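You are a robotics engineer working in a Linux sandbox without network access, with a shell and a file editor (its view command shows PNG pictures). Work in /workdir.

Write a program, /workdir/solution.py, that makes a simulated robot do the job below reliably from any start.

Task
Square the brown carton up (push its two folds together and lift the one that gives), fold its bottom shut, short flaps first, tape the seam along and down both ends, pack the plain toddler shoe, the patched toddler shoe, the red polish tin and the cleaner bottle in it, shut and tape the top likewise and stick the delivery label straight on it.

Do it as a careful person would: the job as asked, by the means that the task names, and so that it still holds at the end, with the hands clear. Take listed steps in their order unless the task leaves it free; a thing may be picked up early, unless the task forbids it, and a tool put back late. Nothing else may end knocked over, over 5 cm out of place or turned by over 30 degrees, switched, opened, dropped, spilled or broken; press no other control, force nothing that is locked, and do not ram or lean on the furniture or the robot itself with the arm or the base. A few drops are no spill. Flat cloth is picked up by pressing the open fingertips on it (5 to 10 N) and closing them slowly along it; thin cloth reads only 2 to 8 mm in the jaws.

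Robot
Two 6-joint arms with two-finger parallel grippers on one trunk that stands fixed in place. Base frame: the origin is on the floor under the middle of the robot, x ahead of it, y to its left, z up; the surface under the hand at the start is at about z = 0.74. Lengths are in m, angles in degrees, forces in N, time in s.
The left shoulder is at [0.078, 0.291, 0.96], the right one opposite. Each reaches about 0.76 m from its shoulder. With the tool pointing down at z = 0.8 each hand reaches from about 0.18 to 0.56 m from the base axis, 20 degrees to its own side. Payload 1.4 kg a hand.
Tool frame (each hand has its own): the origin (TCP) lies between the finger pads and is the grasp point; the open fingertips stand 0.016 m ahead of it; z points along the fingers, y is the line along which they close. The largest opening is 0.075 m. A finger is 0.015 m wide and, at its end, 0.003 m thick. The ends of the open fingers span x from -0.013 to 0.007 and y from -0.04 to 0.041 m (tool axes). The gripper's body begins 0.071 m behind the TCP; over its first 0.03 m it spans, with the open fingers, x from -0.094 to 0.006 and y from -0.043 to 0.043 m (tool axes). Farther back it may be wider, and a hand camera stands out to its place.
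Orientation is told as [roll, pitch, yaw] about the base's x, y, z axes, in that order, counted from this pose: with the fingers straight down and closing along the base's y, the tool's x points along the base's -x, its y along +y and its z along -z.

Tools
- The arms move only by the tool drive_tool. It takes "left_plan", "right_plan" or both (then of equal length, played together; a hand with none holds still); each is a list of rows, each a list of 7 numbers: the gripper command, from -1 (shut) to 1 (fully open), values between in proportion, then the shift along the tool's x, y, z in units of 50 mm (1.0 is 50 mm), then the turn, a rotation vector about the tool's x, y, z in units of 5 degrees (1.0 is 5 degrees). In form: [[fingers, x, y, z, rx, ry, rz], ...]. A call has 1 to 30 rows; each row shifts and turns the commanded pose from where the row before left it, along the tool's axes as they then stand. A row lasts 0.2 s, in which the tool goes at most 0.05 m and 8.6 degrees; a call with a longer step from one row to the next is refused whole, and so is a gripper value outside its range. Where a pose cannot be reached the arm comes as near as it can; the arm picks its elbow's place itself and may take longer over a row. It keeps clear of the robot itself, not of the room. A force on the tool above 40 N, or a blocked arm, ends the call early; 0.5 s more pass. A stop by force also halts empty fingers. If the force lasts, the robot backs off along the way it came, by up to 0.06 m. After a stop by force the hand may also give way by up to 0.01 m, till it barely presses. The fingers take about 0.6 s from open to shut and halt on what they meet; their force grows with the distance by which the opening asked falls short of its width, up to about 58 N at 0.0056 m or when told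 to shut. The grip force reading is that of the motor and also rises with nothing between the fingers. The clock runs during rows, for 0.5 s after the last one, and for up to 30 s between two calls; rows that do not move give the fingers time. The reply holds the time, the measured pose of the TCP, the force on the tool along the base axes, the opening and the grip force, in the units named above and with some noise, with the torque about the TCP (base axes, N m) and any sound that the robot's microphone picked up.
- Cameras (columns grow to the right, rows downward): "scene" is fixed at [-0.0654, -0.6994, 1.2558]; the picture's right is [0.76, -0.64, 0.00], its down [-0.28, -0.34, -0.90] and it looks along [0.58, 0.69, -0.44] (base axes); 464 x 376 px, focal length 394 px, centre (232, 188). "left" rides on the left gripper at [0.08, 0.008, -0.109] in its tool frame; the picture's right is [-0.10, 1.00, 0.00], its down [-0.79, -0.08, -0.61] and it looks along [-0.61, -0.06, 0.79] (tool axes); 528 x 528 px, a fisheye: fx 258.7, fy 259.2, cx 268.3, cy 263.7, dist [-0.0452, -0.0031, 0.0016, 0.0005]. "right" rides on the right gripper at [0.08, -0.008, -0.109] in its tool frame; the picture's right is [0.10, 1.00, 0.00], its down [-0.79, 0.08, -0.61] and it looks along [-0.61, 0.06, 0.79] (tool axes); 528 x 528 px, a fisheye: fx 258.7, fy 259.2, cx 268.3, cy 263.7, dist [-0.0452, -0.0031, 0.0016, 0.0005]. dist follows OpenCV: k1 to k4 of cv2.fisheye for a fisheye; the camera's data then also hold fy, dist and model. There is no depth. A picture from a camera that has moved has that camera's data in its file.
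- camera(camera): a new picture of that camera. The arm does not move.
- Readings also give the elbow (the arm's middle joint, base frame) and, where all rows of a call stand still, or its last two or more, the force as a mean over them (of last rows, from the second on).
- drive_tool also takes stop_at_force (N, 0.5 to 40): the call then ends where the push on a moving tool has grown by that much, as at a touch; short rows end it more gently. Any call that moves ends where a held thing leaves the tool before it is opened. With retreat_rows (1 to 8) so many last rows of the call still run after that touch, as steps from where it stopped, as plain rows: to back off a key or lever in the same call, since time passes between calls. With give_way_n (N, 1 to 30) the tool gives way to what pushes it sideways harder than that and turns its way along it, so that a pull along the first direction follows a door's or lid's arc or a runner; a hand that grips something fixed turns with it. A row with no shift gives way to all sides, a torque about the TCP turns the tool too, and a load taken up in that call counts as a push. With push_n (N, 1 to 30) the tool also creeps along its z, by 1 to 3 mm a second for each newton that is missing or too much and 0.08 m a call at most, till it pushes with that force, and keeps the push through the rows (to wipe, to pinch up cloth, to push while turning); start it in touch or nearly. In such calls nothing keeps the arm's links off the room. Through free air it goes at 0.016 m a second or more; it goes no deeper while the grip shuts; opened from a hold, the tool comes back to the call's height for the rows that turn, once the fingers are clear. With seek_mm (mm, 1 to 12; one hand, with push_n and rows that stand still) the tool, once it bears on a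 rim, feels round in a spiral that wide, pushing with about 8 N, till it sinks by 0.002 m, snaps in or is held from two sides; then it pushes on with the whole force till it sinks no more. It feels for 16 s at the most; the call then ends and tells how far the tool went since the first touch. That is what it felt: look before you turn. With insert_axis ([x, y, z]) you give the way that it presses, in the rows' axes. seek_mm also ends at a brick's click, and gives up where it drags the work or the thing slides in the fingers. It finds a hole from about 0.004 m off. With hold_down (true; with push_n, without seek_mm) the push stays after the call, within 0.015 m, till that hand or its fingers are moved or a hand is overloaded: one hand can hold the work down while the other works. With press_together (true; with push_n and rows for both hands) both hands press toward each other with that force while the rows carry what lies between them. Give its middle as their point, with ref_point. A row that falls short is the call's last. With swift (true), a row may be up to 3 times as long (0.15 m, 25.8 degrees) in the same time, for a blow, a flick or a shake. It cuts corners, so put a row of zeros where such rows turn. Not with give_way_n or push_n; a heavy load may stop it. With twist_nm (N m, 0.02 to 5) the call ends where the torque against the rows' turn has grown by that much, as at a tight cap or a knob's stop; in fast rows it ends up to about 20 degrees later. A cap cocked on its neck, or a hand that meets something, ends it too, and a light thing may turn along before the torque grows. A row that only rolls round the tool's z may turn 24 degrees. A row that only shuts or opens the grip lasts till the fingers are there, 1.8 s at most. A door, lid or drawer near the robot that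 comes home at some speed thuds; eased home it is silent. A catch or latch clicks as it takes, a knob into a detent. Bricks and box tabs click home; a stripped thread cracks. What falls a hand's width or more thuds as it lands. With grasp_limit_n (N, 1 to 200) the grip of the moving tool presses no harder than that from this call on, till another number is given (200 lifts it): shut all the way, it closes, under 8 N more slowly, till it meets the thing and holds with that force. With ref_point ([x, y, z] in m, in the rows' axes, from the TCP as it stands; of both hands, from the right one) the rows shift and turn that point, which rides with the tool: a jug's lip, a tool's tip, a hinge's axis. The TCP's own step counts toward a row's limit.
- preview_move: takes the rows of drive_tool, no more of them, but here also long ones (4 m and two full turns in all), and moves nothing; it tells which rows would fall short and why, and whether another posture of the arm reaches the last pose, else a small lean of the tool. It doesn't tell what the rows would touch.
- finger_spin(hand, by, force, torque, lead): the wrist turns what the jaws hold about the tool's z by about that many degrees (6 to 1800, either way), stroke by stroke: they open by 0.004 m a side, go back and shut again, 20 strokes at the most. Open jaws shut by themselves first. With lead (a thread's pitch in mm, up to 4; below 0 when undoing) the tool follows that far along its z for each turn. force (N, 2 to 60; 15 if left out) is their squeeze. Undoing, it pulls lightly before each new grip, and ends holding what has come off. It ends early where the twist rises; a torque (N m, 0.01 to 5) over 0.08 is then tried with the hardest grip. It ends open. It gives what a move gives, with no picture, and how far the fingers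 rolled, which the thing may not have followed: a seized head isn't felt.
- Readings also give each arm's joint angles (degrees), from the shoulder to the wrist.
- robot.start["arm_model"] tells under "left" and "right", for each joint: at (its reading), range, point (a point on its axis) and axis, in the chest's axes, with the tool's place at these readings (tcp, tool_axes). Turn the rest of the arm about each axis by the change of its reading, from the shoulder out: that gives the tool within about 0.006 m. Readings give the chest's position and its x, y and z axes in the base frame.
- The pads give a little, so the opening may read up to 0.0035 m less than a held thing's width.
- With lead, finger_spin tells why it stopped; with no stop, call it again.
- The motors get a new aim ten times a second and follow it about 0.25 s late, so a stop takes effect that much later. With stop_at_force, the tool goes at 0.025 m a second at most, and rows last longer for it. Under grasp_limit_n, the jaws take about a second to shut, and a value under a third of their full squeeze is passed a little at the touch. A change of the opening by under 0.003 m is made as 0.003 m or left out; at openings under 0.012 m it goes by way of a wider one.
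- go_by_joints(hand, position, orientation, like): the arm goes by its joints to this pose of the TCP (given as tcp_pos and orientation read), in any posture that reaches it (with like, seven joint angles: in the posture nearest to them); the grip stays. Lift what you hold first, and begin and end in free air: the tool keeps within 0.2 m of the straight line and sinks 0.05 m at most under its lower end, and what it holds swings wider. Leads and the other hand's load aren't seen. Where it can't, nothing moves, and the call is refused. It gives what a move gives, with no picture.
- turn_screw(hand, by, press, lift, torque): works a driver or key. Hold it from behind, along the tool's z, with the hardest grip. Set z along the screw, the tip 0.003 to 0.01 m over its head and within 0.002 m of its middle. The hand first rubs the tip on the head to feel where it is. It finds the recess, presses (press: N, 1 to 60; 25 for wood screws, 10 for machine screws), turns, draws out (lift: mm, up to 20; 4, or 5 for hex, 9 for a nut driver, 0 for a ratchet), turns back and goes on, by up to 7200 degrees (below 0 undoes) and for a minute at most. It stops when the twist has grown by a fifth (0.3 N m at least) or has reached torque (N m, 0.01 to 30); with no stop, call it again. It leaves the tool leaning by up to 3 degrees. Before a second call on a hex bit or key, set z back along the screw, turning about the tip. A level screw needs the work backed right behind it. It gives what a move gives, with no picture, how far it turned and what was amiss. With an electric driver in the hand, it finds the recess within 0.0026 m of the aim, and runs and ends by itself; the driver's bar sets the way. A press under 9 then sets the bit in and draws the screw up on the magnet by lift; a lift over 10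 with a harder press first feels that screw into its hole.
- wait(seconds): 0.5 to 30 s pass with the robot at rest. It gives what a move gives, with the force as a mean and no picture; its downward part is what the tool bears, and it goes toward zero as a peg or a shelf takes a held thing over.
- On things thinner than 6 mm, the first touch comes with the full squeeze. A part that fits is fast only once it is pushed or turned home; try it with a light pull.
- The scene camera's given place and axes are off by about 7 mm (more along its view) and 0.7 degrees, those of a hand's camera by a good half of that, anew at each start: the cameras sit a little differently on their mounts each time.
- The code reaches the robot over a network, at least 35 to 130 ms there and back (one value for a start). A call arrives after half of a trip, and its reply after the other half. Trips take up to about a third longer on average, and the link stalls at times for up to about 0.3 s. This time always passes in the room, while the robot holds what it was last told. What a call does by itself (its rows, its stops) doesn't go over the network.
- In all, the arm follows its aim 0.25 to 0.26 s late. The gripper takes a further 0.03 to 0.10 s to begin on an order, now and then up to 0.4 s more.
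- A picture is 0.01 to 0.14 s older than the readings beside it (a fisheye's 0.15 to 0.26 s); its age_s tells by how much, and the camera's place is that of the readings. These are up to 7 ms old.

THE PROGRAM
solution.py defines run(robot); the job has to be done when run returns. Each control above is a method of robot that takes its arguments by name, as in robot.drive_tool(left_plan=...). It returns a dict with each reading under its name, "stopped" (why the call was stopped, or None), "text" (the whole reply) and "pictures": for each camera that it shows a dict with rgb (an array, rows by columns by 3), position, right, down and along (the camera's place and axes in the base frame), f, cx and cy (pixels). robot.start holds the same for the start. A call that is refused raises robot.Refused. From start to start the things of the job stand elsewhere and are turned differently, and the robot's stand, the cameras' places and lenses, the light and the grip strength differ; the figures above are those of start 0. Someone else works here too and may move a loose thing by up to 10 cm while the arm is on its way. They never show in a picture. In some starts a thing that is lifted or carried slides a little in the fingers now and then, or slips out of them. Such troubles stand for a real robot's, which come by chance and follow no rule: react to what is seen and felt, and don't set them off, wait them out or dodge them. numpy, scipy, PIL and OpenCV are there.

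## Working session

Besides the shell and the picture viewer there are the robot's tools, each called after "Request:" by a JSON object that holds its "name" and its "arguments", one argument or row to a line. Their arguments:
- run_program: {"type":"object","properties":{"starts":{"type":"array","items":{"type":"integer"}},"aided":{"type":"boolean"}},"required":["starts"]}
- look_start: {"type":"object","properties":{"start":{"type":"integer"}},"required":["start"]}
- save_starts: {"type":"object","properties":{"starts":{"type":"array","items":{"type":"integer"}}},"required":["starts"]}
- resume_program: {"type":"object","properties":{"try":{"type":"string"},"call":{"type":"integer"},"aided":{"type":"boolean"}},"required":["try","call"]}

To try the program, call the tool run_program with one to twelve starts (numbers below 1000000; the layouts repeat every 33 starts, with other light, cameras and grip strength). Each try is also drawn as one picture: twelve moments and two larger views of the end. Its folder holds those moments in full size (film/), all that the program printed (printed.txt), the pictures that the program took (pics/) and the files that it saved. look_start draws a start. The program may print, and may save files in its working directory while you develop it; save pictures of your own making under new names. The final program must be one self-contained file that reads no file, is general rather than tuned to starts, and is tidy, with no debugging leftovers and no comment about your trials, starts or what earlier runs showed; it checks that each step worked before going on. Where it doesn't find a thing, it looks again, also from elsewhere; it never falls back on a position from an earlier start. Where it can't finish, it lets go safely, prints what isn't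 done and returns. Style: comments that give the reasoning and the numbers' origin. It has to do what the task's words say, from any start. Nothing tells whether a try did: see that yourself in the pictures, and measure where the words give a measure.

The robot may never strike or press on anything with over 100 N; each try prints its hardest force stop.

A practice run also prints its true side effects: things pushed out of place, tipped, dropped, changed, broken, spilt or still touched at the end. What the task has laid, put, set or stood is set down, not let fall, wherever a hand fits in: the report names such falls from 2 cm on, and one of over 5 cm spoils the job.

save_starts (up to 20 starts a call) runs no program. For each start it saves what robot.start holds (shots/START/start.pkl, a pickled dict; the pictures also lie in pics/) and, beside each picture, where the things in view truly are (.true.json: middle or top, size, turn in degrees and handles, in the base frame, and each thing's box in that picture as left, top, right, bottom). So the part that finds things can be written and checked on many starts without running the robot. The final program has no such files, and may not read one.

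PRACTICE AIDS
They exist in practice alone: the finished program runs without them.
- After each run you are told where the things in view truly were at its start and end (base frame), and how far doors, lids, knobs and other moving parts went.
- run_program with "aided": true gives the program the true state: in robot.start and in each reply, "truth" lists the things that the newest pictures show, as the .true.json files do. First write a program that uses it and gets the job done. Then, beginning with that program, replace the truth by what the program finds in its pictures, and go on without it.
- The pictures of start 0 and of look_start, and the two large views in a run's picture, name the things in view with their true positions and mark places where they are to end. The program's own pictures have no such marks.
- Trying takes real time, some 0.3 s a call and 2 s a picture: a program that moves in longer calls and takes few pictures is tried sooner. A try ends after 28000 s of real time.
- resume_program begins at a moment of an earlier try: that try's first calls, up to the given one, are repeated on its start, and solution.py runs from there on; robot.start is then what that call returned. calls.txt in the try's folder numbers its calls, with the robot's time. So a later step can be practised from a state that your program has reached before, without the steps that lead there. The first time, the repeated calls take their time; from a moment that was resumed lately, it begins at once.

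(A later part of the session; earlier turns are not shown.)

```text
truly, at the end (base frame, m): plain toddler shoe middle [0.532, 0.259, 0.761], turned 151.0 degrees; brown carton inside top [0.437, -0.072, 0.828], turned -77.0 degrees; patched toddler shoe middle [0.43, 0.127, 0.761], turned -94.0 degrees; red polish tin middle [0.561, 0.136, 0.752], turned -93.0 degrees; cleaner bottle middle [0.704, 0.004, 0.784], turned 91.0 degrees; delivery label middle [0.696, 0.203, 0.815], turned -66.0 degrees; brown carton back bottom flap middle [0.429, -0.249, 0.752], turned to 0.0 degrees (shut 90.0, open 0.0); brown carton right bottom flap middle [0.441, -0.282, 0.745], turned to -0.0 degrees (shut 90.0, open 0.0)
truly, parts that move: brown carton left bottom flap turns from 90 (shut) to 0 (open) degrees: 0 at the start, 0 to 0 on the way, 0 at the end; brown carton front bottom flap turns from 90 (shut) to 0 (open) degrees: 0 at the start, 0 to 0 on the way, 0 at the end; brown carton left wall turns from 90 (shut) to 0 (open) degrees: 2 at the start, 2 to 2 on the way, 2 at the end; brown carton back bottom flap turns from 90 (shut) to 0 (open) degrees: 0 at the start, 0 to 0 on the way, 0 at the end; brown carton right bottom flap turns from 90 (shut) to 0 (open) degrees: -0 at the start, -0 to -0 on the way, -0 at the end; brown carton back wall turns from 90 (shut) to 0 (open) degrees: 178 at the start, 178 to 178 on the way, 178 at the end; brown carton left top flap turns from 90 (shut) to 0 (open) degrees: 0 at the start, 0 to 0 on the way, 0 at the end; brown carton front top flap turns from 90 (shut) to 0 (open) degrees: 0 at the start, 0 to 0 on the way, 0 at the end
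Trying to slide the flat carton into reach: the carton is not to be seen
Trying to slide the flat carton into reach: the carton is not to be seen
Trying to slide the flat carton into reach: the carton is not to be seen
Trying to slide the flat carton into reach: the carton is not to be seen
Trying to slide the flat carton into reach: the carton is not to be seen
Trying to slide the flat carton into reach: the carton is not to be seen
Not done: slide the flat carton into reach; square the carton up; stand it bottom up; fold the short bottom flaps; bring it between the hands; have the tape gun ready; fold the long bottom flaps; tape the bottom; put the tape gun aside again; tip the carton over; stand it upright; pack the plain shoe; pack the patched shoe; pack the tin; pack the bottle; bring the carton between the hands; fold the short top flaps; set it straight again; have the tape gun ready again; fold the long top flaps; tape the top; put the tape gun down; stick the label on; see that the label lies straight

start 451: the program ran to its end; ended at 1280 s after 678 calls; force stops 0; side effects: none; picture: runs/155_start451/film.png
truly, at the start (base frame, m): plain toddler shoe middle [0.293, 0.207, 0.761], turned -66.0 degrees; brown carton inside top [0.398, -0.168, 0.828], turned -106.0 degrees; patched toddler shoe middle [0.386, 0.037, 0.761], turned -93.0 degrees; red polish tin middle [0.594, 0.015, 0.752], turned 3.0 degrees; cleaner bottle middle [0.518, 0.252, 0.784], turned 129.0 degrees; delivery label middle [0.57, 0.137, 0.815], turned -91.0 degrees; brown carton left bottom flap middle [0.365, -0.122, 0.749], turned to 0.0 degrees (shut 90.0, open 0.0); brown carton front bottom flap middle [0.351, -0.155, 0.742], turned to 0.0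 degrees (shut 90.0, open 0.0); brown carton left wall middle [0.456, -0.149, 0.749], turned to 2.0 degrees (shut 90.0, open 0.0); brown carton back bottom flap middle [0.304, -0.318, 0.752], turned to 0.0 degrees (shut 90.0, open 0.0); brown carton right bottom flap middle [0.298, -0.353, 0.745], turned to -0.0 degrees (shut 90.0, open 0.0); brown carton back wall middle [0.399, -0.345, 0.752], turned to 178.0 degrees (shut 90.0, open 0.0); brown carton left top flap middle [0.547, -0.175, 0.749], turned to 0.0 degrees (shut 90.0, open 0.0); brown carton front top flap middle [0.541, -0.21, 0.742], turned to 0.0 degrees (shut 90.0, open 0.0); brown carton right wall middle [0.389, -0.379, 0.745], turned to 2.0 degrees (shut 90.0, open 0.0); brown carton back top flap middle [0.493, -0.373, 0.752], turned to 0.0 degrees (shut 90.0, open 0.0)
truly, at the end (base frame, m): brown carton middle [0.499, -0.06, 0.797], turned -50.0 degrees; delivery label middle [0.399, -0.14, 0.855], turned -140.0 degrees; brown carton back top flap middle [0.396, -0.139, 0.853], turned to 90.3 degrees (shut 90.0, open 0.0); brown carton right top flap middle [0.483, -0.172, 0.847], turned to 92.4 degrees (shut 90.0, open 0.0); brown carton back wall middle [0.363, -0.167, 0.797], turned to 87.9 degrees (shut 90.0, open 0.0); brown carton right wall middle [0.509, -0.207, 0.797], turned to 92.1 degrees (shut 90.0, open 0.0); brown carton front top flap middle [0.466, -0.088, 0.853], turned to 90.2 degrees (shut 90.0, open 0.0); brown carton left top flap middle [0.379, -0.054, 0.849], turned to 90.0 degrees (shut 90.0, open 0.0)
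truly, parts that move: brown carton left bottom flap turns from 90 (shut) to 0 (open) degrees: 0 at the start, 0 to 149.5 on the way, 89.7 at the end; brown carton front bottom flap turns from 90 (shut) to 0 (open) degrees: 0 at the start, -1.9 to 90.3 on the way, 90 at the end; brown carton left wall turns from 90 (shut) to 0 (open) degrees: 2 at the start, 2 to 135 on the way, 92.1 at the end; brown carton back bottom flap turns from 90 (shut) to 0 (open) degrees: 0 at the start, -10.3 to 90.3 on the way, 90 at the end; brown carton right bottom flap turns from 90 (shut) to 0 (open) degrees: -0 at the start, -0 to 149 on the way, 89.7 at the end; brown carton back wall turns from 90 (shut) to 0 (open) degrees: 178 at the start, 45 to 178 on the way, 87.9 at the end; brown carton left top flap turns from 90 (shut) to 0 (open) degrees: 0 at the start, 0 to 145.6 on the way, 90 at the end; brown carton front top flap turns from 90 (shut) to 0 (open) degrees: 0 at the start, -11.4 to 90.3 on the way, 90.2 at the end

start 452: the program ran to its end; ended at 1346 s after 710 calls; force stops 0; side effects: none; picture: runs/155_start452/film.png
truly, at the start (base frame, m): plain toddler shoe middle [0.36, 0.184, 0.761], turned -121.0 degrees; brown carton inside top [0.36, -0.165, 0.828], turned -90.0 degrees; patched toddler shoe middle [0.335, 0.024, 0.761], turned -91.0 degrees; red polish tin middle [0.501, 0.014, 0.752], turned 118.0 degrees; cleaner bottle middle [0.586, -0.053, 0.784], turned -37.0 degrees; delivery label middle [0.515, 0.135, 0.815], turned -90.0 degrees; brown carton left bottom flap middle [0.315, -0.13, 0.749], turned to 0.0 degrees (shut 90.0, open 0.0); brown carton front bottom flap middle [0.311, -0.165, 0.742], turned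 to 0.0 degrees (shut 90.0, open 0.0); brown carton left wall middle [0.41, -0.13, 0.749], turned to 2.0 degrees (shut 90.0, open 0.0); brown carton back bottom flap middle [0.311, -0.335, 0.752], turned to 0.0 degrees (shut 90.0, open 0.0); brown carton back wall middle [0.41, -0.335, 0.752], turned to 178.0 degrees (shut 90.0, open 0.0); brown carton right bottom flap middle [0.315, -0.37, 0.745], turned to -0.0 degrees (shut 90.0, open 0.0); brown carton left top flap middle [0.505, -0.13, 0.749], turned to 0.0 degrees (shut 90.0, open 0.0); brown carton front top flap middle [0.509, -0.165, 0.742], turned to 0.0 degrees (shut 90.0, open 0.0); brown carton right wall middle [0.41, -0.37, 0.745], turned to 2.0 degrees (shut 90.0, open 0.0); label feeder middle [0.541, 0.135, 0.777], turned -90.0 degrees
truly, at the end (base frame, m): brown carton middle [0.486, -0.06, 0.797], turned -49.0 degrees; delivery label middle [0.385, -0.141, 0.855], turned -140.0 degrees; brown carton back top flap middle [0.383, -0.14, 0.853], turned to 90.2 degrees (shut 90.0, open 0.0); brown carton right top flap middle [0.471, -0.172, 0.848], turned to 91.8 degrees (shut 90.0, open 0.0); brown carton back wall middle [0.35, -0.168, 0.797], turned to 87.9 degrees (shut 90.0, open 0.0); brown carton front top flap middle [0.453, -0.088, 0.853], turned to 90.2 degrees (shut 90.0, open 0.0); brown carton right wall middle [0.497, -0.206, 0.797], turned to 92.1 degrees (shut 90.0, open 0.0)
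truly, parts that move: brown carton left bottom flap turns from 90 (shut) to 0 (open) degrees: 0 at the start, -0.1 to 152.7 on the way, 89.7 at the end; brown carton front bottom flap turns from 90 (shut) to 0 (open) degrees: 0 at the start, -2.1 to 90.3 on the way, 90 at the end; brown carton left wall turns from 90 (shut) to 0 (open) degrees: 2 at the start, 2 to 135 on the way, 92.1 at the end; brown carton back bottom flap turns from 90 (shut) to 0 (open) degrees: 0 at the start, -10.1 to 90.3 on the way, 90 at the end; brown carton back wall turns from 90 (shut) to 0 (open) degrees: 178 at the start, 45 to 178 on the way, 87.9 at the end; brown carton right bottom flap turns from 90 (shut) to 0 (open) degrees: -0 at the start, -0 to 145.2 on the way, 89.7 at the end; brown carton left top flap turns from 90 (shut) to 0 (open) degrees: 0 at the start, 0 to 145.7 on the way, 90 at the end; brown carton front top flap turns from 90 (shut) to 0 (open) degrees: 0 at the start, -10.7 to 90.3 on the way, 90.2 at the end
```

```bash
cd /workdir && python3 show.py 155_start450 5 0.6 "0:20" && grep -n "def locate_carton" -A62 fin/g_scene.py
```

```text
runs/155_start450 20
263:    def locate_carton(self, *hands, shear_step=0.0):
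264-        """Fits the carton where it should be; failing that, from guesses all round and with new pictures."""
265-        pictures = self.carton_pictures(*hands)
266-        carton, agrees = max((self.fit_carton(pictures, c, shear_step) for c in (self.carton, *self.outcomes)), key=lambda f: f[1])
267-        for _ in range(2):
268-            if agrees < 0.8:
269-                guesses = itertools.product((-0.07, 0, 0.07), (-0.07, 0, 0.07), (-25, 0, 25))
270-                carton, agrees = max((self.fit_carton(pictures, carton.at(carton.place + by), shear_step) for by in guesses), key=lambda f: f[1])
271-                self.set_carton(carton)
272-                pictures = self.carton_pictures(*hands)
273-                carton, agrees = self.fit_carton(pictures, carton, shear_step)
274-        self.set_carton(carton)
275-        keep("carton", pictures, carton, vec(*carton.place, carton.shear))  # dev
276-        log("   carton", compare("box", carton), "shear %.0f q%.2f" % (carton.shear, agrees))
277-        if agrees < 0.8:
278-            raise Trouble("the carton does not look as it should")
279-        self.outcomes = []
280-        return carton
```

View /workdir/v/m1.png

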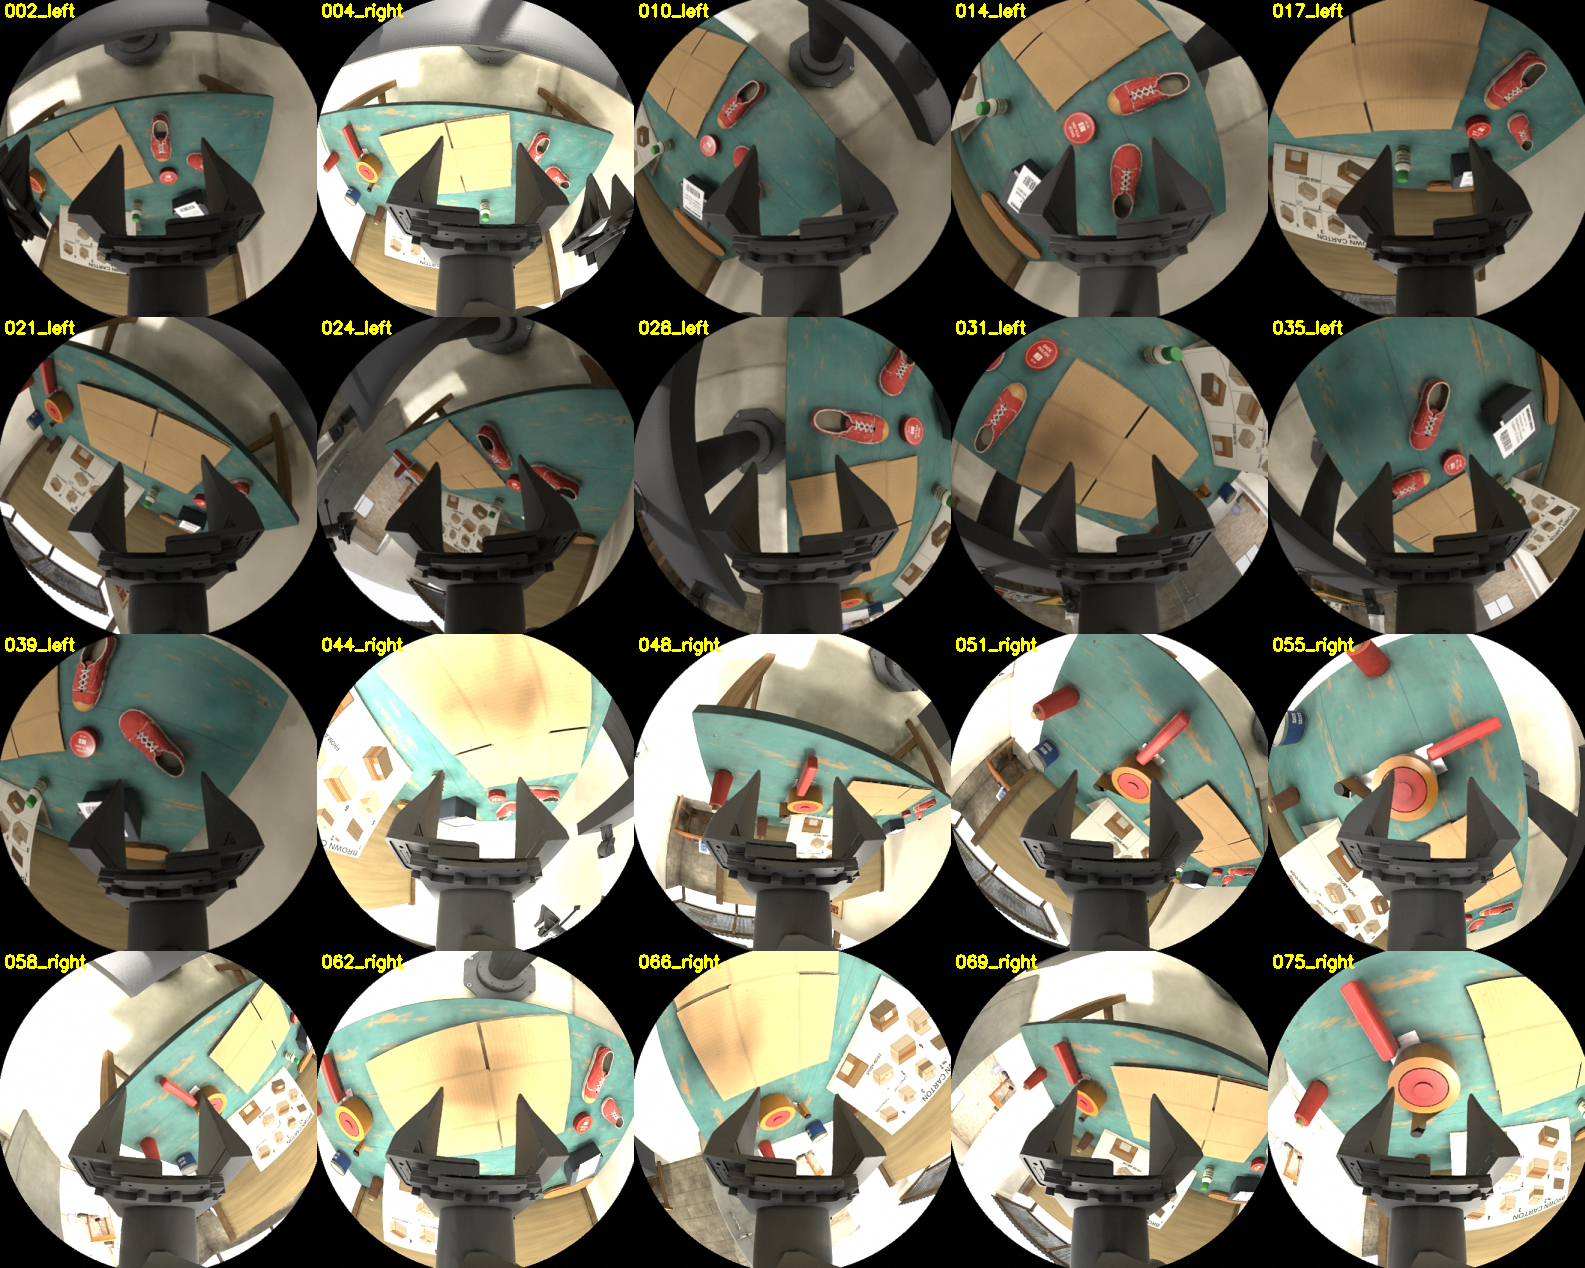

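```bash
cd /workdir && cat fin/f_see.py
```

```text
def sort_colours(picture, table, arms):
    """Gives the picture its map of colours, told from the table's own tint; the robot's arms count as none.

    From the table's tint, greys lie at (0.33, 0), card at (0.52, -0.28), red at (1.2, -0.05) and the
    bottle's cap at (-0.3, -0.55); the limits lie between these.
    """
    u, v = np.moveaxis(tints(picture) - table, -1, 0)
    light = cv2.GaussianBlur(picture.rgb[..., 1].astype(np.float32), (0, 0), 0.7)
    hidden = np.zeros(u.shape, np.uint8)
    away = np.linalg.norm(arms[:, :3] - picture.pose.p, axis=1)
    ahead = (picture.pose.local(arms[:, :3])[:, 2] > 0.2 * away) & (away > 2 * arms[:, 3])
    for at, size in zip(picture.pixels(arms[ahead, :3]), (arms[ahead, 3] + 0.005) / away[ahead] * picture.f[0]):
        cv2.circle(hidden, tuple(at.astype(int).tolist()), int(1.1 * size), 1, -1)
    lit = picture.rgb.max(axis=-1) > 20
    teal = lit & (u < 0.17) & (abs(v + 0.02) < 0.13)
    red = lit & (u > 0.65) & (v > 0.06 - 0.3 * u)
    brown = lit & (u > 0.36) & (v < -0.17) & ~red
    green = lit & (u < 0.12) & (v < -0.22)
    bare = np.median(light[teal]) if teal.any() else 100
    grey = (abs(u - 0.33) < 0.14) & (abs(v) < 0.17)
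    white = grey & (light > 1.35 * bare) & (hidden == 0)
    dark = (light < 1.1 * bare) & (light > 8) & (hidden == 0)
    # Scuffed paint lies on the line from the table's tint toward (0.33, -0.1).
    paint = ndimage.binary_opening(lit & (u < 0.25) & (abs(v + 0.3 * np.maximum(u, 0)) < 0.06) & (hidden == 0), np.ones((3, 3)))
    picture.colours = {"teal": teal, "paint": paint, "red": red, "brown": brown, "green": green, "white": white, "paper": white,
                       "grey": lit & grey, "steel": lit & grey, "dark": dark, "rest": lit & ~red, "shown": (hidden == 0) & (light > 8)}


def without(picture, solids, *colours):
    """The picture with these colours, or else all, taken off the pixels that look at convex solids."""
    mask, picture = np.zeros(picture.rgb.shape[:2], np.uint8), copy.copy(picture)
    for solid in solids:
        cv2.fillConvexPoly(mask, cv2.convexHull(picture.pixels(solid).round().astype(np.int32)), 1)
    picture.colours = picture.colours | {name: picture.colours[name] & (mask == 0) for name in colours or picture.colours}
    return picture


# The room is brown, white and grey, too: these colours tell of a thing only where the table is behind.
ONLY_OVER_TABLE = {"brown", "paper", "steel"}


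class View:
    """One place of a picture as a pinhole camera would see it, so that straight edges are straight."""

    HALF = 110  # pixels

    def __init__(self, picture, centre, radius, table):
        ray = centre - picture.pose.p
        self.picture, self.pose = picture, Pose(picture.pose.p, tool_axes(ray, picture.pose.r[:, 0]))
        self.f = self.HALF / math.tan(math.asin(min(radius / np.linalg.norm(ray), 0.88)))
        across = (np.arange(2 * self.HALF + 1) - self.HALF) / self.f
        x, y = np.meshgrid(across, across)
        rays = np.stack([x, y, np.ones_like(x)], axis=-1) @ self.pose.r.T
        self.at = picture.pixels(self.pose.p + rays).astype(np.float32)
        self.over_table = table(self.pose.p + rays * (TABLE_Z - self.pose.p[2]) / np.minimum(rays[..., 2:], -1e-3))
        self.maps = {}

    def worth(self, weights):
        """What each pixel tells for a part whose colours count by these weights."""
        if weights not in self.maps:
            self.maps[weights] = sum(weight * (self.over_table if name in ONLY_OVER_TABLE else 1) * cv2.remap(
                self.picture.colours[name].astype(np.float32), self.at[..., 0], self.at[..., 1], cv2.INTER_LINEAR)
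                for name, weight in weights).astype(np.float32)
        return self.maps[weights]

    def outline(self, solids):
        mask = np.zeros(self.at.shape[:2], np.uint8)
        for corners in solids:
            q = self.pose.local(corners)
            at = np.clip(q[:, :2] / np.maximum(q[:, 2:], 0.01) * self.f + self.HALF, -3000, 3000)
            cv2.fillConvexPoly(mask, cv2.convexHull(np.round(16 * at).astype(np.int32)), 1, shift=4)
        return mask

    def score(self, parts, hiding=False):
        """With `hiding`, the first part is the whole outline, and of the others the nearer ones hide the farther."""
        total, covered = 0.0, np.uint8(0)
        if hiding:
            parts = sorted(parts[1:], key=lambda part: np.linalg.norm(part[0][0].mean(axis=0) - self.pose.p))
        for solids, weights in parts:
            mask = self.outline(solids) & ~covered
            covered = covered | mask if hiding else covered
            total += cv2.mean(self.worth(weights), mask)[0] * cv2.countNonZero(mask)
        return total


def climb(score, start, steps, halvings):
    """Compass search: it copes with a score that counts whole pixels."""
    x, best, steps = np.array(start, float), score(start), np.array(steps, float)
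    for _ in range(halvings):
        for _ in range(12):
            before = x
            for move in np.diag(steps)[steps > 0]:
                for sign in (1, -1):
                    value = score(x + sign * move)
                    if value > best:
                        x, best = x + sign * move, value
                        break
            if before is x:
                break
            value = score(2 * x - before)
            if value > best:
                x, best = 2 * x - before, value
        steps /= 2
    return x, best


def cuboid(xs, ys, zs):
    return np.array(list(itertools.product(xs, ys, zs)), float)


def drum(x, y, radius, zs):
    return np.array([(x + radius * cs(a)[0], y + radius * cs(a)[1], z) for a in range(0, 360, 20) for z in zs])


def mirrored(points):
    return np.array([(x, side * y, z) for x, y, z in points for side in (1, -1)])


def level(x, y, turn):
    return Pose((x, y, TABLE_Z), rot_z(turn))


def counts(**weights):
    return tuple(weights.items())


# A thing, in its own frame (on the table, under its middle); all sizes were measured in the pictures.
# looks: parts, each a list of convex solids and the weights that the colours count by inside their outline.
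# spot: the colour, place and size of the patch by which it is first spotted; turns: those to try; sure: the least
# agreement. bulk: boxes round it, each its middle and half its size. lie: its frame's pose when it has fallen over.
# hiding: whether its parts hide one another (see View.score).
Thing = collections.namedtuple("Thing", "looks spot turns sure bulk lie hiding", defaults=(Pose((0, 0, 0)), False))
SOLE = mirrored([(-0.072, 0.008, 0), (-0.058, 0.021, 0), (0.025, 0.0275, 0), (0.055, 0.024, 0), (0.072, 0.009, 0)])
UPPER = mirrored([(0.06, 0.014, 0.018), (0.045, 0.016, 0.021), (0.025, 0.018, 0.026), (-0.005, 0.006, 0.04), (-0.055, 0.017, 0.039),
                  (-0.068, 0.006, 0.042)])
SHOE = Thing([([np.vstack([SOLE + 0.003 * UP, UPPER])], counts(red=1, teal=-1)),
              # The opening, which is not red, tells the heel from the toe.
              ([mirrored([(-0.06, 0.005, 0.039), (-0.048, 0.012, 0.037), (-0.025, 0.012, 0.035)])], counts(red=-2))],
             ("red", (0, 0, 0.025), 0.06), range(0, 360, 45), 0.36, [((0, 0, 0.021), (0.072, 0.028, 0.021))])
TIN = Thing([([drum(0, 0, 0.029, (0, 0.024))], counts(red=2, teal=-1)), ([drum(0, 0, 0.04, (0, 0.024))], counts(red=-1))],
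            ("red", (0, 0, 0.02), 0.05), (0,), 0.5, [((0, 0, 0.012), (0.029, 0.029, 0.012))])
BOTTLE = Thing([([drum(0, 0, 0.019, (0, 0.058))], counts(white=0.3, green=0.3, teal=-0.6)),
                ([drum(0, 0, 0.012, (0.072, 0.089))], counts(green=2, teal=-1))],
               ("green", (0, 0, 0.082), 0.025), (0,), 0.3, [((0, 0, 0.0445), (0.019, 0.019, 0.0445))])
# The label lies on its feeder with its free end (-x) toward the robot.
FEEDER_TOP = 0.075
LABEL = Thing([([cuboid((-0.057, 0.057), (-0.038, 0.038), (FEEDER_TOP,))], counts(paper=1.6, dark=-0.7)),
               ([cuboid((-0.07, 0.072), (-0.053, 0.053), (FEEDER_TOP,))], counts(paper=-0.6))],
              ("white", (0.027, 0, FEEDER_TOP), 0.09), (-40, 0, 40), 0.4, [((0.027, 0, 0.037), (0.06, 0.06, 0.037))])
# The tape gun lies on its steel plate; its frame is under the handle, with x toward the nose.
ROLL = vec(0.125, 0.026, 0.029)
HANDLE, HUB = cuboid((-0.0595, 0.07), (-0.011, 0.011), (0.012, 0.046)), drum(*ROLL[:2], 0.038, (0.056,))
ROLLS = [drum(*ROLL[:2], 0.055, (0.006, 0.054)), drum(0.235, -0.035, 0.0125, (0.004, 0.054))]
PLATE = np.array([(0.05, -0.019, 0), (0.05, 0.036, 0), (0.155, 0.036, 0), (0.232, -0.03, 0), (0.23, -0.042, 0)])
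GUN = Thing([([HANDLE, HUB], counts(red=1, teal=-1)), (ROLLS, counts(teal=-1))], ("red", (0.125, 0.026, 0.05), 0.06), range(-60, 121, 30), 0.55,
            [((0.005, 0, 0.029), (0.065, 0.012, 0.018)), (ROLL, (0.05, 0.055, 0.029)), ((0.21, -0.025, 0.029), (0.038, 0.023, 0.029))])
# The flat carton, with x along its walls to the robot's right. Its bottom flaps face the robot.
FLAT = Thing([([cuboid((-0.206, 0.206), (-0.1405, 0.1405), (0, 0.008))], counts(brown=2, teal=-1)),
              ([cuboid((-0.236, 0.236), (-0.17, 0.17), (0,))], counts(brown=-1))],
             ("brown", (0, 0, 0.005), 0.25), (-120, -90, -60), 0.6, [((0, 0, 0.007), (0.207, 0.141, 0.007))])
THINGS = {"gun": GUN, "carton": FLAT, "label": LABEL, "plain shoe": SHOE, "patched shoe": SHOE, "tin": TIN, "bottle": BOTTLE}
GOODS = ("plain shoe", "patched shoe", "tin", "bottle")


def fallen(thing, roll, pitch, height):
    """The thing rolled and pitched about the point 29 mm over its origin, which comes to lie at a height."""
    lie = Pose(height * UP, rot(vec(0, 1, 0), -pitch) @ rot(vec(1, 0, 0), roll)) @ Pose(-0.029 * UP)
    return thing._replace(turns=range(0, 360, 30), lie=lie)


def only(colour):
    return counts(**{"teal": -1, "red": -1, "brown": -1, "grey": -1, colour: 1})


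def fallen_gun(roll, pitch, height):
    steel = counts(steel=1, teal=1 if abs(roll) == 90 else -1, red=-1, brown=-1)  # upright, the plate mirrors the table
    looks = [([HANDLE, PLATE, *ROLLS], only("brown")), ([HANDLE], only("red")), ([HUB], only("red")), ([HUB - 0.052 * UP], only("red")),
             (ROLLS[:1], only("brown")), (ROLLS[1:], counts(dark=1, teal=-2)), ([PLATE], steel)]
    return fallen(GUN._replace(looks=looks, spot=("red", (0, 0, 0.029), 0.04), sure=0.5, hiding=True), roll, pitch, height)


def fallen_shoe(roll, pitch, height):
    welt = SOLE + 0.009 * UP  # up to here it is white
    looks = [SHOE.looks[0], ([SOLE], only("brown")), ([np.vstack([SOLE, welt])], only("grey")), ([np.vstack([welt, UPPER])], only("red"))]
    spot = ("brown", (0, 0, 0), 0.06) if roll == 180 else SHOE.spot
    return fallen(SHOE._replace(looks=looks, spot=spot, sure=0.45, hiding=True), roll, pitch, height)


# How things may lie after a fall. The gun and the shoes: as they should, the other way up, or on either side.
LYING_BOTTLE = fallen(BOTTLE, 0, 90, 0.019)  # its cap points along -x
FALLEN = {"gun": [fallen_gun(*lie) for lie in ((0, 0, 0.029), (180, 4, 0.021), (90, 7, 0.018), (-90, 21, 0.032))],
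          **dict.fromkeys(GOODS[:2], [SHOE] + [fallen_shoe(*lie) for lie in ((180, -10, 0.008), (110, 0, 0.02), (-110, 0, 0.02))]),
          "bottle": [BOTTLE, LYING_BOTTLE]}


def placed_looks(looks, pose):
    return [([pose.at(solid) for solid in solids], weights) for solids, weights in looks]


def bulk_blocks(thing, pose):
    return [(pose @ Pose(middle), np.array(half)) for middle, half in thing.bulk]


def bulk_balls(thing, pose):
    return np.vstack([block_balls(*block) for block in bulk_blocks(thing, pose)])


# The squared carton: creases 240 by 170 mm apart, walls 111 mm high, long flaps 85 and short ones 79 mm, board 4 mm.
# Its frame lies amid the walls, with x along the long walls (to the robot's left) and y toward the robot.
LONG, SHORT, WALL, FLAP = 0.12, 0.085, 0.0555, 0.085
OUTSIDE = vec(0.124, 0.089)
OPEN, HALF_SHUT, SPRUNG, SHUT = "open", "short flaps in", "long flaps sprung back", "shut"


class Carton:
    """The squared carton: where it is, whether it lies on a long wall, and how its two ends are."""

    def __init__(self, place, lying, lower, upper, shear=None):
        if shear is None:  # the shut bottom holds the walls 2 degrees off square
            shear = -2.0 if lower == SHUT else 2.0 if upper == SHUT else 0.0
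        self.place, self.lying, self.lower, self.upper, self.shear = np.array(place, float), lying, lower, upper, shear
        self.below, self.above = (WALL + {SHUT: 0.0025, SPRUNG: 0.052}.get(end, FLAP + 0.001) for end in (lower, upper))

    def frame(self):
        """On the table under the walls' middle."""
        return level(*self.place)

    def walls(self):
        """The walls' frame. When it lies, its upper end faces the robot."""
        if self.lying:
            return self.frame() @ Pose((0, 0, 0.004 + SHORT * cs(self.shear)[0]), rot(vec(1, 0, 0), -90))
        return self.frame() @ Pose((0, 0, self.below))

    def height(self):
        return self.below + self.above

    def block(self):
        half = vec(OUTSIDE[0] + abs(SHORT * cs(self.shear)[1]), OUTSIDE[1], self.height() / 2)
        return self.walls() @ Pose((0, 0, (self.above - self.below) / 2)), half

    def looks(self):
        def plate(xs, ys, zs):
            corners = cuboid(xs, ys, zs)
            return corners + np.outer(corners[:, 1], (-cs(self.shear)[1], cs(self.shear)[0] - 1, 0))
        x, y = OUTSIDE
        ends = [-self.below + 0.006 * (self.lower == OPEN), self.above - 0.006 if self.upper == OPEN else WALL]
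        rim = WALL if self.upper == SPRUNG else self.above
        solids = [plate((0.001 - LONG, LONG - 0.001), (side * y, side * SHORT), (-self.below, rim)) for side in (1, -1)]
        solids += [plate((side * x, side * LONG), (0.002 - SHORT, SHORT - 0.002), ends) for side in (1, -1)]
        solids += [plate((-LONG, LONG), (-y, y), (z,)) for z, end in ((-self.below, self.lower), (self.above, self.upper)) if end == SHUT]
        if self.upper in (HALF_SHUT, SPRUNG):
            solids += [plate((side * x, side * 0.043), (-SHORT, SHORT), (WALL,)) for side in (1, -1)]
        if self.upper == SPRUNG:
            solids += [np.vstack([plate((-LONG, LONG), (side * out,), (z,)) for out, z in ((y, WALL), (0.02, self.above))]) for side in (1, -1)]
        # Card that shows round the outline counts against it.
        round_it = plate((-x - 0.03, x + 0.03), (-y - 0.03, y + 0.03), (-self.below - 0.03, self.above + 0.03))
        return placed_looks([(solids, counts(brown=2, teal=-1, white=-1)), ([round_it], counts(brown=-1))], self.walls())

    def topped(self, upper):
        """The same carton, upright, with its upper flaps otherwise."""
        return Carton(self.place, False, self.lower, upper)

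    def at(self, x):
        """The same carton at other numbers: its place, and its shear if there is a fourth."""
        return Carton(x[:3], self.lying, self.lower, self.upper, *x[3:])


def fit(pictures, model, guess, steps, table, leeway=0.03, most=3, halvings=6, hiding=False):
    """Moves a model till it covers its colours best, in the pictures that show the place best.

    Returns its numbers and how well they agree: 1 where all of its outline has the right colour.
    """
    corners = np.vstack(model(guess)[0][0])
    centre = (corners.min(axis=0) + corners.max(axis=0)) / 2
    radius = max(np.linalg.norm(solid - centre, axis=1).max() for solids, _ in model(guess) for solid in solids) + leeway

    def shows(picture):
        at = picture.pixels(np.vstack([corners, centre]))
        inside = np.linalg.norm(at - picture.c, axis=1) < 250
        column, row = np.clip(at.astype(int), 0, np.array(picture.rgb.shape[:2]) - 1).T
        ray = centre - picture.pose.p
        return np.mean(inside & picture.colours["shown"][row, column]) ** 2 * -ray[2] / (ray @ ray)

    views = [View(picture, centre, radius, table) for picture in sorted(pictures, key=shows)[-most:] if shows(picture) > 0.1]
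    if not views:
        return np.array(guess, float), 0.0
    areas = []  # what can't be told does not count against the model, up to half of it
    for view in views:
        solids, weights = model(guess)[0]
        mask, told = view.outline(solids), view.worth(counts(shown=1)) * (view.over_table if ONLY_OVER_TABLE & dict(weights).keys() else 1)
        areas.append(max(cv2.countNonZero(mask), 1) * max(0.5, cv2.mean(told, mask)[0]))

    def score(x):
        parts = model(x)
        return np.mean([view.score(parts, hiding) / area for view, area in zip(views, areas)])

    return climb(score, guess, steps, halvings)


def spots(pictures, colour, height, size):
    """Places where most pictures show a patch of a colour at this height, the likeliest first."""
    grid = table_grid(0.005) + height * UP
    votes, seen = 0.0, 0.5
    for picture in pictures:
        near = np.linalg.norm(grid - picture.pose.p, axis=-1) < 0.65
        shown = near * picture.sample(picture.colours["shown"].astype(np.float32), grid)
        votes, seen = votes + shown * picture.sample(picture.colours[colour].astype(np.float32), grid), seen + shown
    share = ndimage.gaussian_filter(votes / seen, size / 0.015) - ndimage.gaussian_filter(votes / seen, size / 0.006)
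    peaks = (share == ndimage.maximum_filter(share, int(size / 0.005) | 1)) & (share > 0.05)
    return grid[peaks][np.argsort(-share[peaks])]
```

```bash
cd /workdir && sed -n 1,262p fin/g_scene.py; cat fin/b_cam.py
```

```text
# Views for the first look round: the place looked at (x, y), from how far, how steeply down, swung by how much off
# the line from the shoulder, and rolled by how much. They cover the table, and differ enough in every joint to
# tell the arms' errors apart.
SURVEY = {"left": [(0.35, 0.25, 0.34, 85, 25, -40), (0.5, 0.15, 0.28, 85, 50, -40), (0.6, 0.05, 0.34, 40, 50, 0),
                   (0.45, -0.1, 0.4, 40, 50, -40), (0.4, 0.1, 0.4, 40, -25, -40), (0.35, 0.1, 0.28, 85, -50, 0),
                   (0.55, -0.1, 0.34, 60, -50, 40), (0.55, 0.2, 0.34, 60, -50, 40), (0.56, 0.3, 0.3, 60, 25, 0)],
          "right": [(0.6, -0.05, 0.34, 40, 50, 0), (0.4, -0.55, 0.34, 40, 50, 0), (0.6, -0.55, 0.4, 40, 25, -40),
                    (0.5, -0.5, 0.28, 85, 50, -40), (0.35, -0.5, 0.4, 60, 25, 40), (0.45, -0.15, 0.28, 72, -25, 0),
                    (0.6, -0.35, 0.4, 40, -50, 40), (0.45, -0.4, 0.4, 40, -25, -40)]}
CELL = 0.005  # of the table's map


def view_pose(hand, target, distance, down, swing, roll=0.0):
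    """The hand's pose whose camera has the target 14 degrees above its picture's middle, clear of the fingers."""
    out = rot_z(swing) @ unit((target - arm_base(hand)) * vec(1, 1, 0))
    ray = out * cs(down)[0] - UP * cs(down)[1]
    c, s = cs(down - 14 + 37.6)  # the camera looks 37.6 degrees off the fingers' line
    r = rot(ray, roll) @ tool_axes(out * c - UP * s, -out * s - UP * c)
    return Pose(target - distance * ray - r @ vec(0.08, 0.008 * SIDE[hand], -0.109), r)


def wall_at(y):
    return Pose((0.5, y + 0.5, 1)), vec(2, 0.5, 1)


class Scene:
    """What the hands' cameras have found out about the table and the things on it."""

    def __init__(self, rig):
        self.rig, self.places, self.tint = rig, {}, {}
        self.shapes, self.dropped = dict(THINGS), set()  # how each thing lies, and which have fallen unseen
        self.carton = None  # once it is squared
        self.outcomes = []  # how else it may be if the present step fails
        self.free = np.ones(table_grid(CELL).shape[:2], bool)  # table without clutter
        self.edge, self.back = 0.0, MAP_X[1]  # the table's near edge, and the foot of the instruction card
        self.ends = MAP_Y  # the table's right and left end
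        self.held = {h: None for h in HANDS}  # a thing's name and the grip on it
        self.home = self.rest = None  # where the gun was found, and where it lies meanwhile
        self.room = None  # that the work on the carton takes, as balls
        self.jammed = False  # whether a long flap has barred the short ones
        self.untaped = False  # whether the long flaps are down, but not yet taped
        self.hold = None  # where the carton was when the left hand took hold of them

    def spot(self, x, y, turn, from_edge, from_end=0.0):
        """A work place. With no turn given it points at the left shoulder."""
        x, y = max(x, self.edge + from_edge), max(y, self.ends[0] + from_end)
        return level(x, y, heading(arm_base("left") - vec(x, y, 0)) if turn is None else turn)

    def on_table(self, points):
        cells = np.round((points[..., :2] - (MAP_X[0], MAP_Y[0])) / CELL).astype(int)
        inside = np.clip(cells, 0, np.array(self.free.shape) - 1)
        return self.free[inside[..., 0], inside[..., 1]] & np.all(cells == inside, axis=-1)

    def survey(self):
        rig, shots, arms = self.rig, [], []
        rig.blocks["unseen things"] = (Pose((0.5, 0, TABLE_Z)), vec(1, 1, 0.095))
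        rig.blocks["wall"] = wall_at(0.41)  # it can be no nearer than the robot's stand lets it
        rig.blocks["unseen back"] = (Pose((0.9, 0, TABLE_Z)), vec(0.22, 1, 0.4))

        def shoot(hand):
            picture = rig.picture(hand)
            shots.append((hand, rig.joints(hand), picture))
            arms.append(np.vstack([rig.balls(h) for h in HANDS]))

        for h in HANDS:
            shoot(h)
        rig.park(*HANDS)
        for h in HANDS:
            for x, y, *how in SURVEY[h]:
                with contextlib.suppress(Trouble):  # one view less does no harm
                    rig.travel(h, view_pose(h, vec(x, y, TABLE_Z), *how))
                    shoot(h)
            rig.park(h)
        self.tint = {h: table_tint([picture for hand, _, picture in shots if hand == h]) for h in HANDS}
        rig.arms = calibrate(shots, {h: rig.arms[h].mount for h in HANDS}, self.tint)
        pictures = [picture for _, _, picture in shots]
        for (h, _, picture), balls in zip(shots, arms):
            sort_colours(picture, self.tint[h], balls)
        self.map_table(pictures)
        del rig.blocks["unseen things"], rig.blocks["unseen back"]

    def map_table(self, pictures):
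        """The table is where any picture shows its paint; what else stands on it is clutter to keep clear of."""
        grid, blocks = table_grid(CELL), self.rig.blocks
        x, y = grid[..., 0], grid[..., 1]
        bare = np.any([picture.sample(picture.colours["paint"].astype(np.uint8), grid)
                       * (np.linalg.norm(grid - picture.pose.p, axis=-1) < 0.75) for picture in pictures], axis=0)
        bare = ndimage.binary_opening(ndimage.binary_closing(bare, np.ones((4, 4))), np.ones((3, 3)))
        columns = np.flatnonzero(bare.sum(axis=0) > 15)
        self.edge, self.ends = np.median(x[bare[:, columns].argmax(axis=0), 0]), y[0, columns[[0, -1]]]
        self.free = (x >= self.edge) & (x <= x[bare.sum(axis=1) > 30].max()) & (y >= self.ends[0]) & (y <= self.ends[1])
        clutter = self.free & ~bare
        blocks["wall"] = wall_at(max(self.ends[1] + 0.045, 0.41))  # it stands 6 cm from the table's left end

        def find(*names):
            for name in names:
                for block, half in bulk_blocks(THINGS[name], self.locate(name, "left" if names[0] == "label" else "right", pictures)):
                    # A thing also hides the table beside it, the more the higher it is.
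                    clutter[np.all(abs(block.local(grid)[..., :2]) < half[:2] + 0.012 + 2 * half[2], axis=-1)] = False

        # The instruction card is the one wide thing behind the carton. It leans back by 30 degrees.
        find("gun", "carton")
        wide = ndimage.binary_opening(clutter & (abs(y + 0.17) < 0.3) & (x > self.edge + 0.3), np.ones((4, 30)))
        if wide.any():
            self.back = x[wide].min()
            low, high = np.percentile(y[wide & (x < self.back + 0.08)], (0, 100))
            foot = Pose((self.back, (low + high) / 2, TABLE_Z), rot(vec(0, 1, 0), 29))
            blocks["instructions"] = (foot @ Pose((0.1, 0, 0.1)), vec(0.1, (high - low) / 2, 0.23))
            self.free &= (x < self.back) | (y < low) | (y > high)
            log("   card", self.back.round(3), round(low, 2), round(high, 2))
        find("label", *GOODS)
        # The patch is a tan cap on the toe.
        shoes, toe = [self.places[name] for name in GOODS[:2]], cuboid((0.054, 0.06, 0.066), (-0.006, 0, 0.006), (0.018,))
        shoes.sort(key=lambda at: sum(p.sample(np.float32(p.colours["brown"]), level(*at).at(toe)[None]).sum() for p in pictures))
        for name, place in zip(GOODS, shoes):
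            self.put(name, place)
        pieces, count = ndimage.label(ndimage.binary_opening(clutter & self.free, np.ones((7, 7))))
        for n in range(1, count + 1):
            middle, size, turn = cv2.minAreaRect(grid[pieces == n][:, :2].astype(np.float32))
            blocks[f"clutter {n}"] = (level(*middle, turn), vec(size[0] / 2 + 0.005, size[1] / 2 + 0.005, 0.11))
            log("   clutter", np.round(middle, 2), np.round(size, 2))
        self.free &= ~ndimage.binary_dilation(pieces > 0, iterations=2)
        log("   edge", self.edge.round(3), "ends", self.ends)

    def look(self, hand):
        picture = self.rig.picture(hand)
        sort_colours(picture, self.tint[hand], np.vstack([self.rig.balls(h) for h in HANDS]))
        return picture

    def views(self, hand, target, distance, down):
        """Pictures of a place, one after the other, each from a new side."""
        rig, used = self.rig, []
        options = itertools.product((1, 1.2, 1.45, 1.7, 2.1), (0, -12, 12, -24, -34), (0, 25, -25, 50, -50))
        for farther, steeper, swing in sorted(options, key=lambda o: 60 * o[0] + abs(o[1]) + 0.4 * abs(o[2])):
            pose = view_pose(hand, target, distance * farther, down + steeper, swing)
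            if margin(hand, pose) < 5 or any(np.linalg.norm(pose.p - p) < 0.1 for p in used):
                continue
            balls = rig.balls(hand, pose)
            if min(rig.room(balls), gap_between(balls, rig.balls(OTHER[hand]))) > 0.03:
                used.append(pose.p)
                try:
                    rig.travel(hand, pose)
                except Trouble:
                    continue
                yield self.look(hand)

    def put(self, name, place, shape=None):
        self.places[name], self.shapes[name] = vec(place[0], place[1], wrap(place[2])), shape or THINGS[name]
        for i, block in enumerate(bulk_blocks(THINGS[name], self.at(name))):
            self.rig.blocks[f"{name} {i}"] = block

    def at(self, name):
        return level(*self.places[name]) @ self.shapes[name].lie

    def upright(self, name):
        return self.shapes[name].lie.r[2, 2] > 0.9

    def remove(self, name):
        """The thing has left the table, or is about to."""
        self.rig.blocks = {key: block for key, block in self.rig.blocks.items() if not key.startswith(name)}

    def search(self, name, pictures):
        """Looks for a thing in the pictures: first where it was, then all over. Notes its place if it is found."""
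        others = [block for key, block in self.rig.blocks.items() if key.startswith(tuple(THINGS)) and not key.startswith(name)]

        def vacant(at):
            return all(np.any(abs(block.local(at)[:2]) > half[:2]) for block, half in others)

        def possible(at):  # the goods and the label lie on the carton's left; far right there is red clutter
            return self.on_table(at) and vacant(at) and (name in ("gun", "carton") or at[1] > (-0.5 if name in self.dropped else -0.3))

        def fitted(shape, guess, **how):
            steps = vec(shape.spot[2] / 5, shape.spot[2] / 5, 10 * (len(shape.turns) > 1))
            place, agrees = fit(pictures, lambda x: placed_looks(shape.looks, level(*x) @ shape.lie), guess, steps, self.on_table,
                                hiding=shape.hiding, **how)
            middle, halfway = (level(*place) @ shape.lie).at(np.outer((1, 0.5), THINGS[name].spot[1]))
            return agrees * (possible(middle) and possible(halfway) if shape.hiding else vacant(middle)), place, shape

        def anywhere(shape):
            colour, patch, size = shape.spot[0], shape.lie.at(shape.spot[1]), shape.spot[2]
            seen = [at[:2] for at in spots(pictures, colour, patch[2], size) if possible(at)]
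            guesses = [(*(at - (rot_z(turn) @ patch)[:2]), turn) for at in seen[:8] for turn in shape.turns]
            if shape.hiding:  # the patch may face away from the camera
                guesses += [self.places[name] + (0, 0, turn) for turn in (-20, 0, 20)]
            rough = [fitted(shape, guess, leeway=0.05, halvings=3) for guess in guesses]
            # A fit that has turned far has either a better guess than its own, or a turn that the thing can't have.
            rough = sorted((t for t, guess in zip(rough, guesses) if shape.hiding or abs(t[1][2] - guess[2]) < 40), key=lambda t: t[0])
            return max((fitted(shape, t[1]) for t in rough[-4 if shape.hiding else -2:]), key=lambda t: t[0], default=(0, None, shape))

        # Red things that touch make one patch, so those whose places are known are taken out of it.
        settled = [other for other in ("gun", *GOODS) if other != name and other not in self.dropped and f"{other} 0" in self.rig.blocks]
        pictures = [without(picture, [self.at(other).at(solid) for other in settled for solid in THINGS[other].looks[0][0]], "red")
                    for picture in pictures]
        shape = THINGS[name] if self.upright(name) else self.shapes[name]
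        if name in self.dropped:
            if name != "carton":  # its card has the colour of the tape and of the shoes' soles
                card = [block.at(cuboid(*np.outer(half + 0.01, (-1, -0.5, 0, 0.5, 1))))
                        for key, (block, half) in self.rig.blocks.items() if key.startswith("carton")]
                pictures = [without(picture, card) for picture in pictures]
            agrees, place, shape = max(map(anywhere, FALLEN.get(name, [shape])), key=lambda t: t[0])
        else:
            turns = (0, 180) if shape is SHOE else (0,)  # from far off, a heel may have passed for a toe
            agrees, place, _ = max((fitted(shape, self.places[name] + (0, 0, turn)) for turn in turns if name in self.places),
                                   key=lambda t: t[0], default=(0, None, shape))
            if agrees < shape.sure or np.linalg.norm((place - self.places[name])[:2]) > 0.015:
                agrees, place, _ = max(anywhere(shape), (agrees, place, shape), key=lambda t: t[0])
        if len(pictures) < 6: keep(name, pictures, self.places.get(name), place)  # dev
        log("   search", name, compare(name, place), "q%.2f" % agrees, "" if shape.lie.r[2, 2] > 0.9 else shape.lie.r[2].round(1))
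        if agrees >= shape.sure:
            self.put(name, place, shape)
            self.dropped.discard(name)
        return agrees >= shape.sure

    def locate(self, name, hand, pictures=()):
        """Finds a thing in the pictures, or else in new ones: of where it was, then of the whole table."""
        def more():
            if name in self.places:
                distance = 0.15 + 1.2 * THINGS[name].spot[2] + 0.12 * (name in self.dropped)
                yield from itertools.islice(self.views(hand, self.at(name).at(THINGS[name].spot[1]) * (1, 1, 0) + TABLE_Z * UP, distance, 68), 2)
                self.dropped.add(name)  # it may have been knocked over
            if self.untaped:  # the left hand has to let the flaps go first
                return
            for h in (hand, OTHER[hand]):
                self.rig.park(OTHER[h])
                for x, y in ((0.4, 0.0), (0.6, 0.05), (0.55, 0.3 * SIDE[h]), (0.35, 0.3 * SIDE[h]), (0.45, 0.55 * SIDE[h])):
                    yield from itertools.islice(self.views(h, vec(x, y - 0.1 * (h == "right"), TABLE_Z), 0.32, 60), 1)

        if not (pictures and self.search(name, pictures)):
            pictures = []
            for picture in more():
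                pictures.append(picture)
                if len(pictures) > (name in self.dropped) and self.search(name, pictures):  # it takes two to tell how it lies
                    break
            else:
                raise Trouble(f"the {name} is not to be seen")
            if len(pictures) > 2:
                self.rig.park(OTHER[hand])
        return self.at(name)

    def known(self, name, hand):
        """Where a thing lies; one that has fallen is looked for first."""
        return self.locate(name, hand) if name in self.dropped else self.at(name)

    def set_carton(self, carton):
        self.remove("carton")
        self.carton, self.rig.blocks["carton"] = carton, carton.block()

    def carton_pictures(self, *hands):
        """Two pictures of the carton, low enough to show where it meets the table."""
        pictures = []
        for h in hands:
            pictures += itertools.islice(self.views(h, self.carton.block()[0].p - 0.03 * UP, 0.36, 45), 2 // len(hands))
        return pictures

    def fit_carton(self, pictures, carton, shear_step=0.0):
        x = (*carton.place, carton.shear)
        for steps in ((0.02, 0.02, 6, 0), (0.006, 0.006, 2, shear_step)):
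            x, agrees = fit(pictures, lambda x: carton.at(x).looks(), x, steps, self.on_table, leeway=0.04, most=4, halvings=4)
        return carton.at(x), agrees



class Picture:
    """A hand camera's fisheye picture with its lens and pose: maps between pixels and places."""

    def __init__(self, data):
        self.rgb = np.asarray(data["rgb"])
        u, _, vt = np.linalg.svd(np.column_stack([data["right"], data["down"], data["along"]]))
        self.pose = Pose(data["position"], u @ vt)
        self.f = vec(data["f"], data["fy"])
        self.c = vec(data["cx"], data["cy"]) - 0.5  # the pixels' middles lie on whole numbers here
        self.angles = np.linspace(0, 1.6, 400)
        self.radii = self.angles * (1 + sum(k * self.angles ** (2 * i + 2) for i, k in enumerate(data["dist"])))

    def pixels(self, points):
        q = self.pose.local(points)
        out = np.maximum(np.hypot(q[..., :1], q[..., 1:2]), 1e-12)
        return q[..., :2] / out * np.interp(np.arctan2(out, q[..., 2:]), self.angles, self.radii) * self.f + self.c

    def rays(self, pixels):
        q = (np.asarray(pixels, float) - self.c) / self.f
        out = np.maximum(np.hypot(q[..., :1], q[..., 1:]), 1e-12)
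        angle = np.interp(out, self.radii, self.angles)
        return np.concatenate([q / out * np.sin(angle), np.cos(angle)], axis=-1) @ self.pose.r.T

    def sample(self, image, points):
        """The values of an image of this picture's size where the points show in it."""
        at = self.pixels(points).astype(np.float32)
        return cv2.remap(image, at[..., 0], at[..., 1], cv2.INTER_LINEAR)
```

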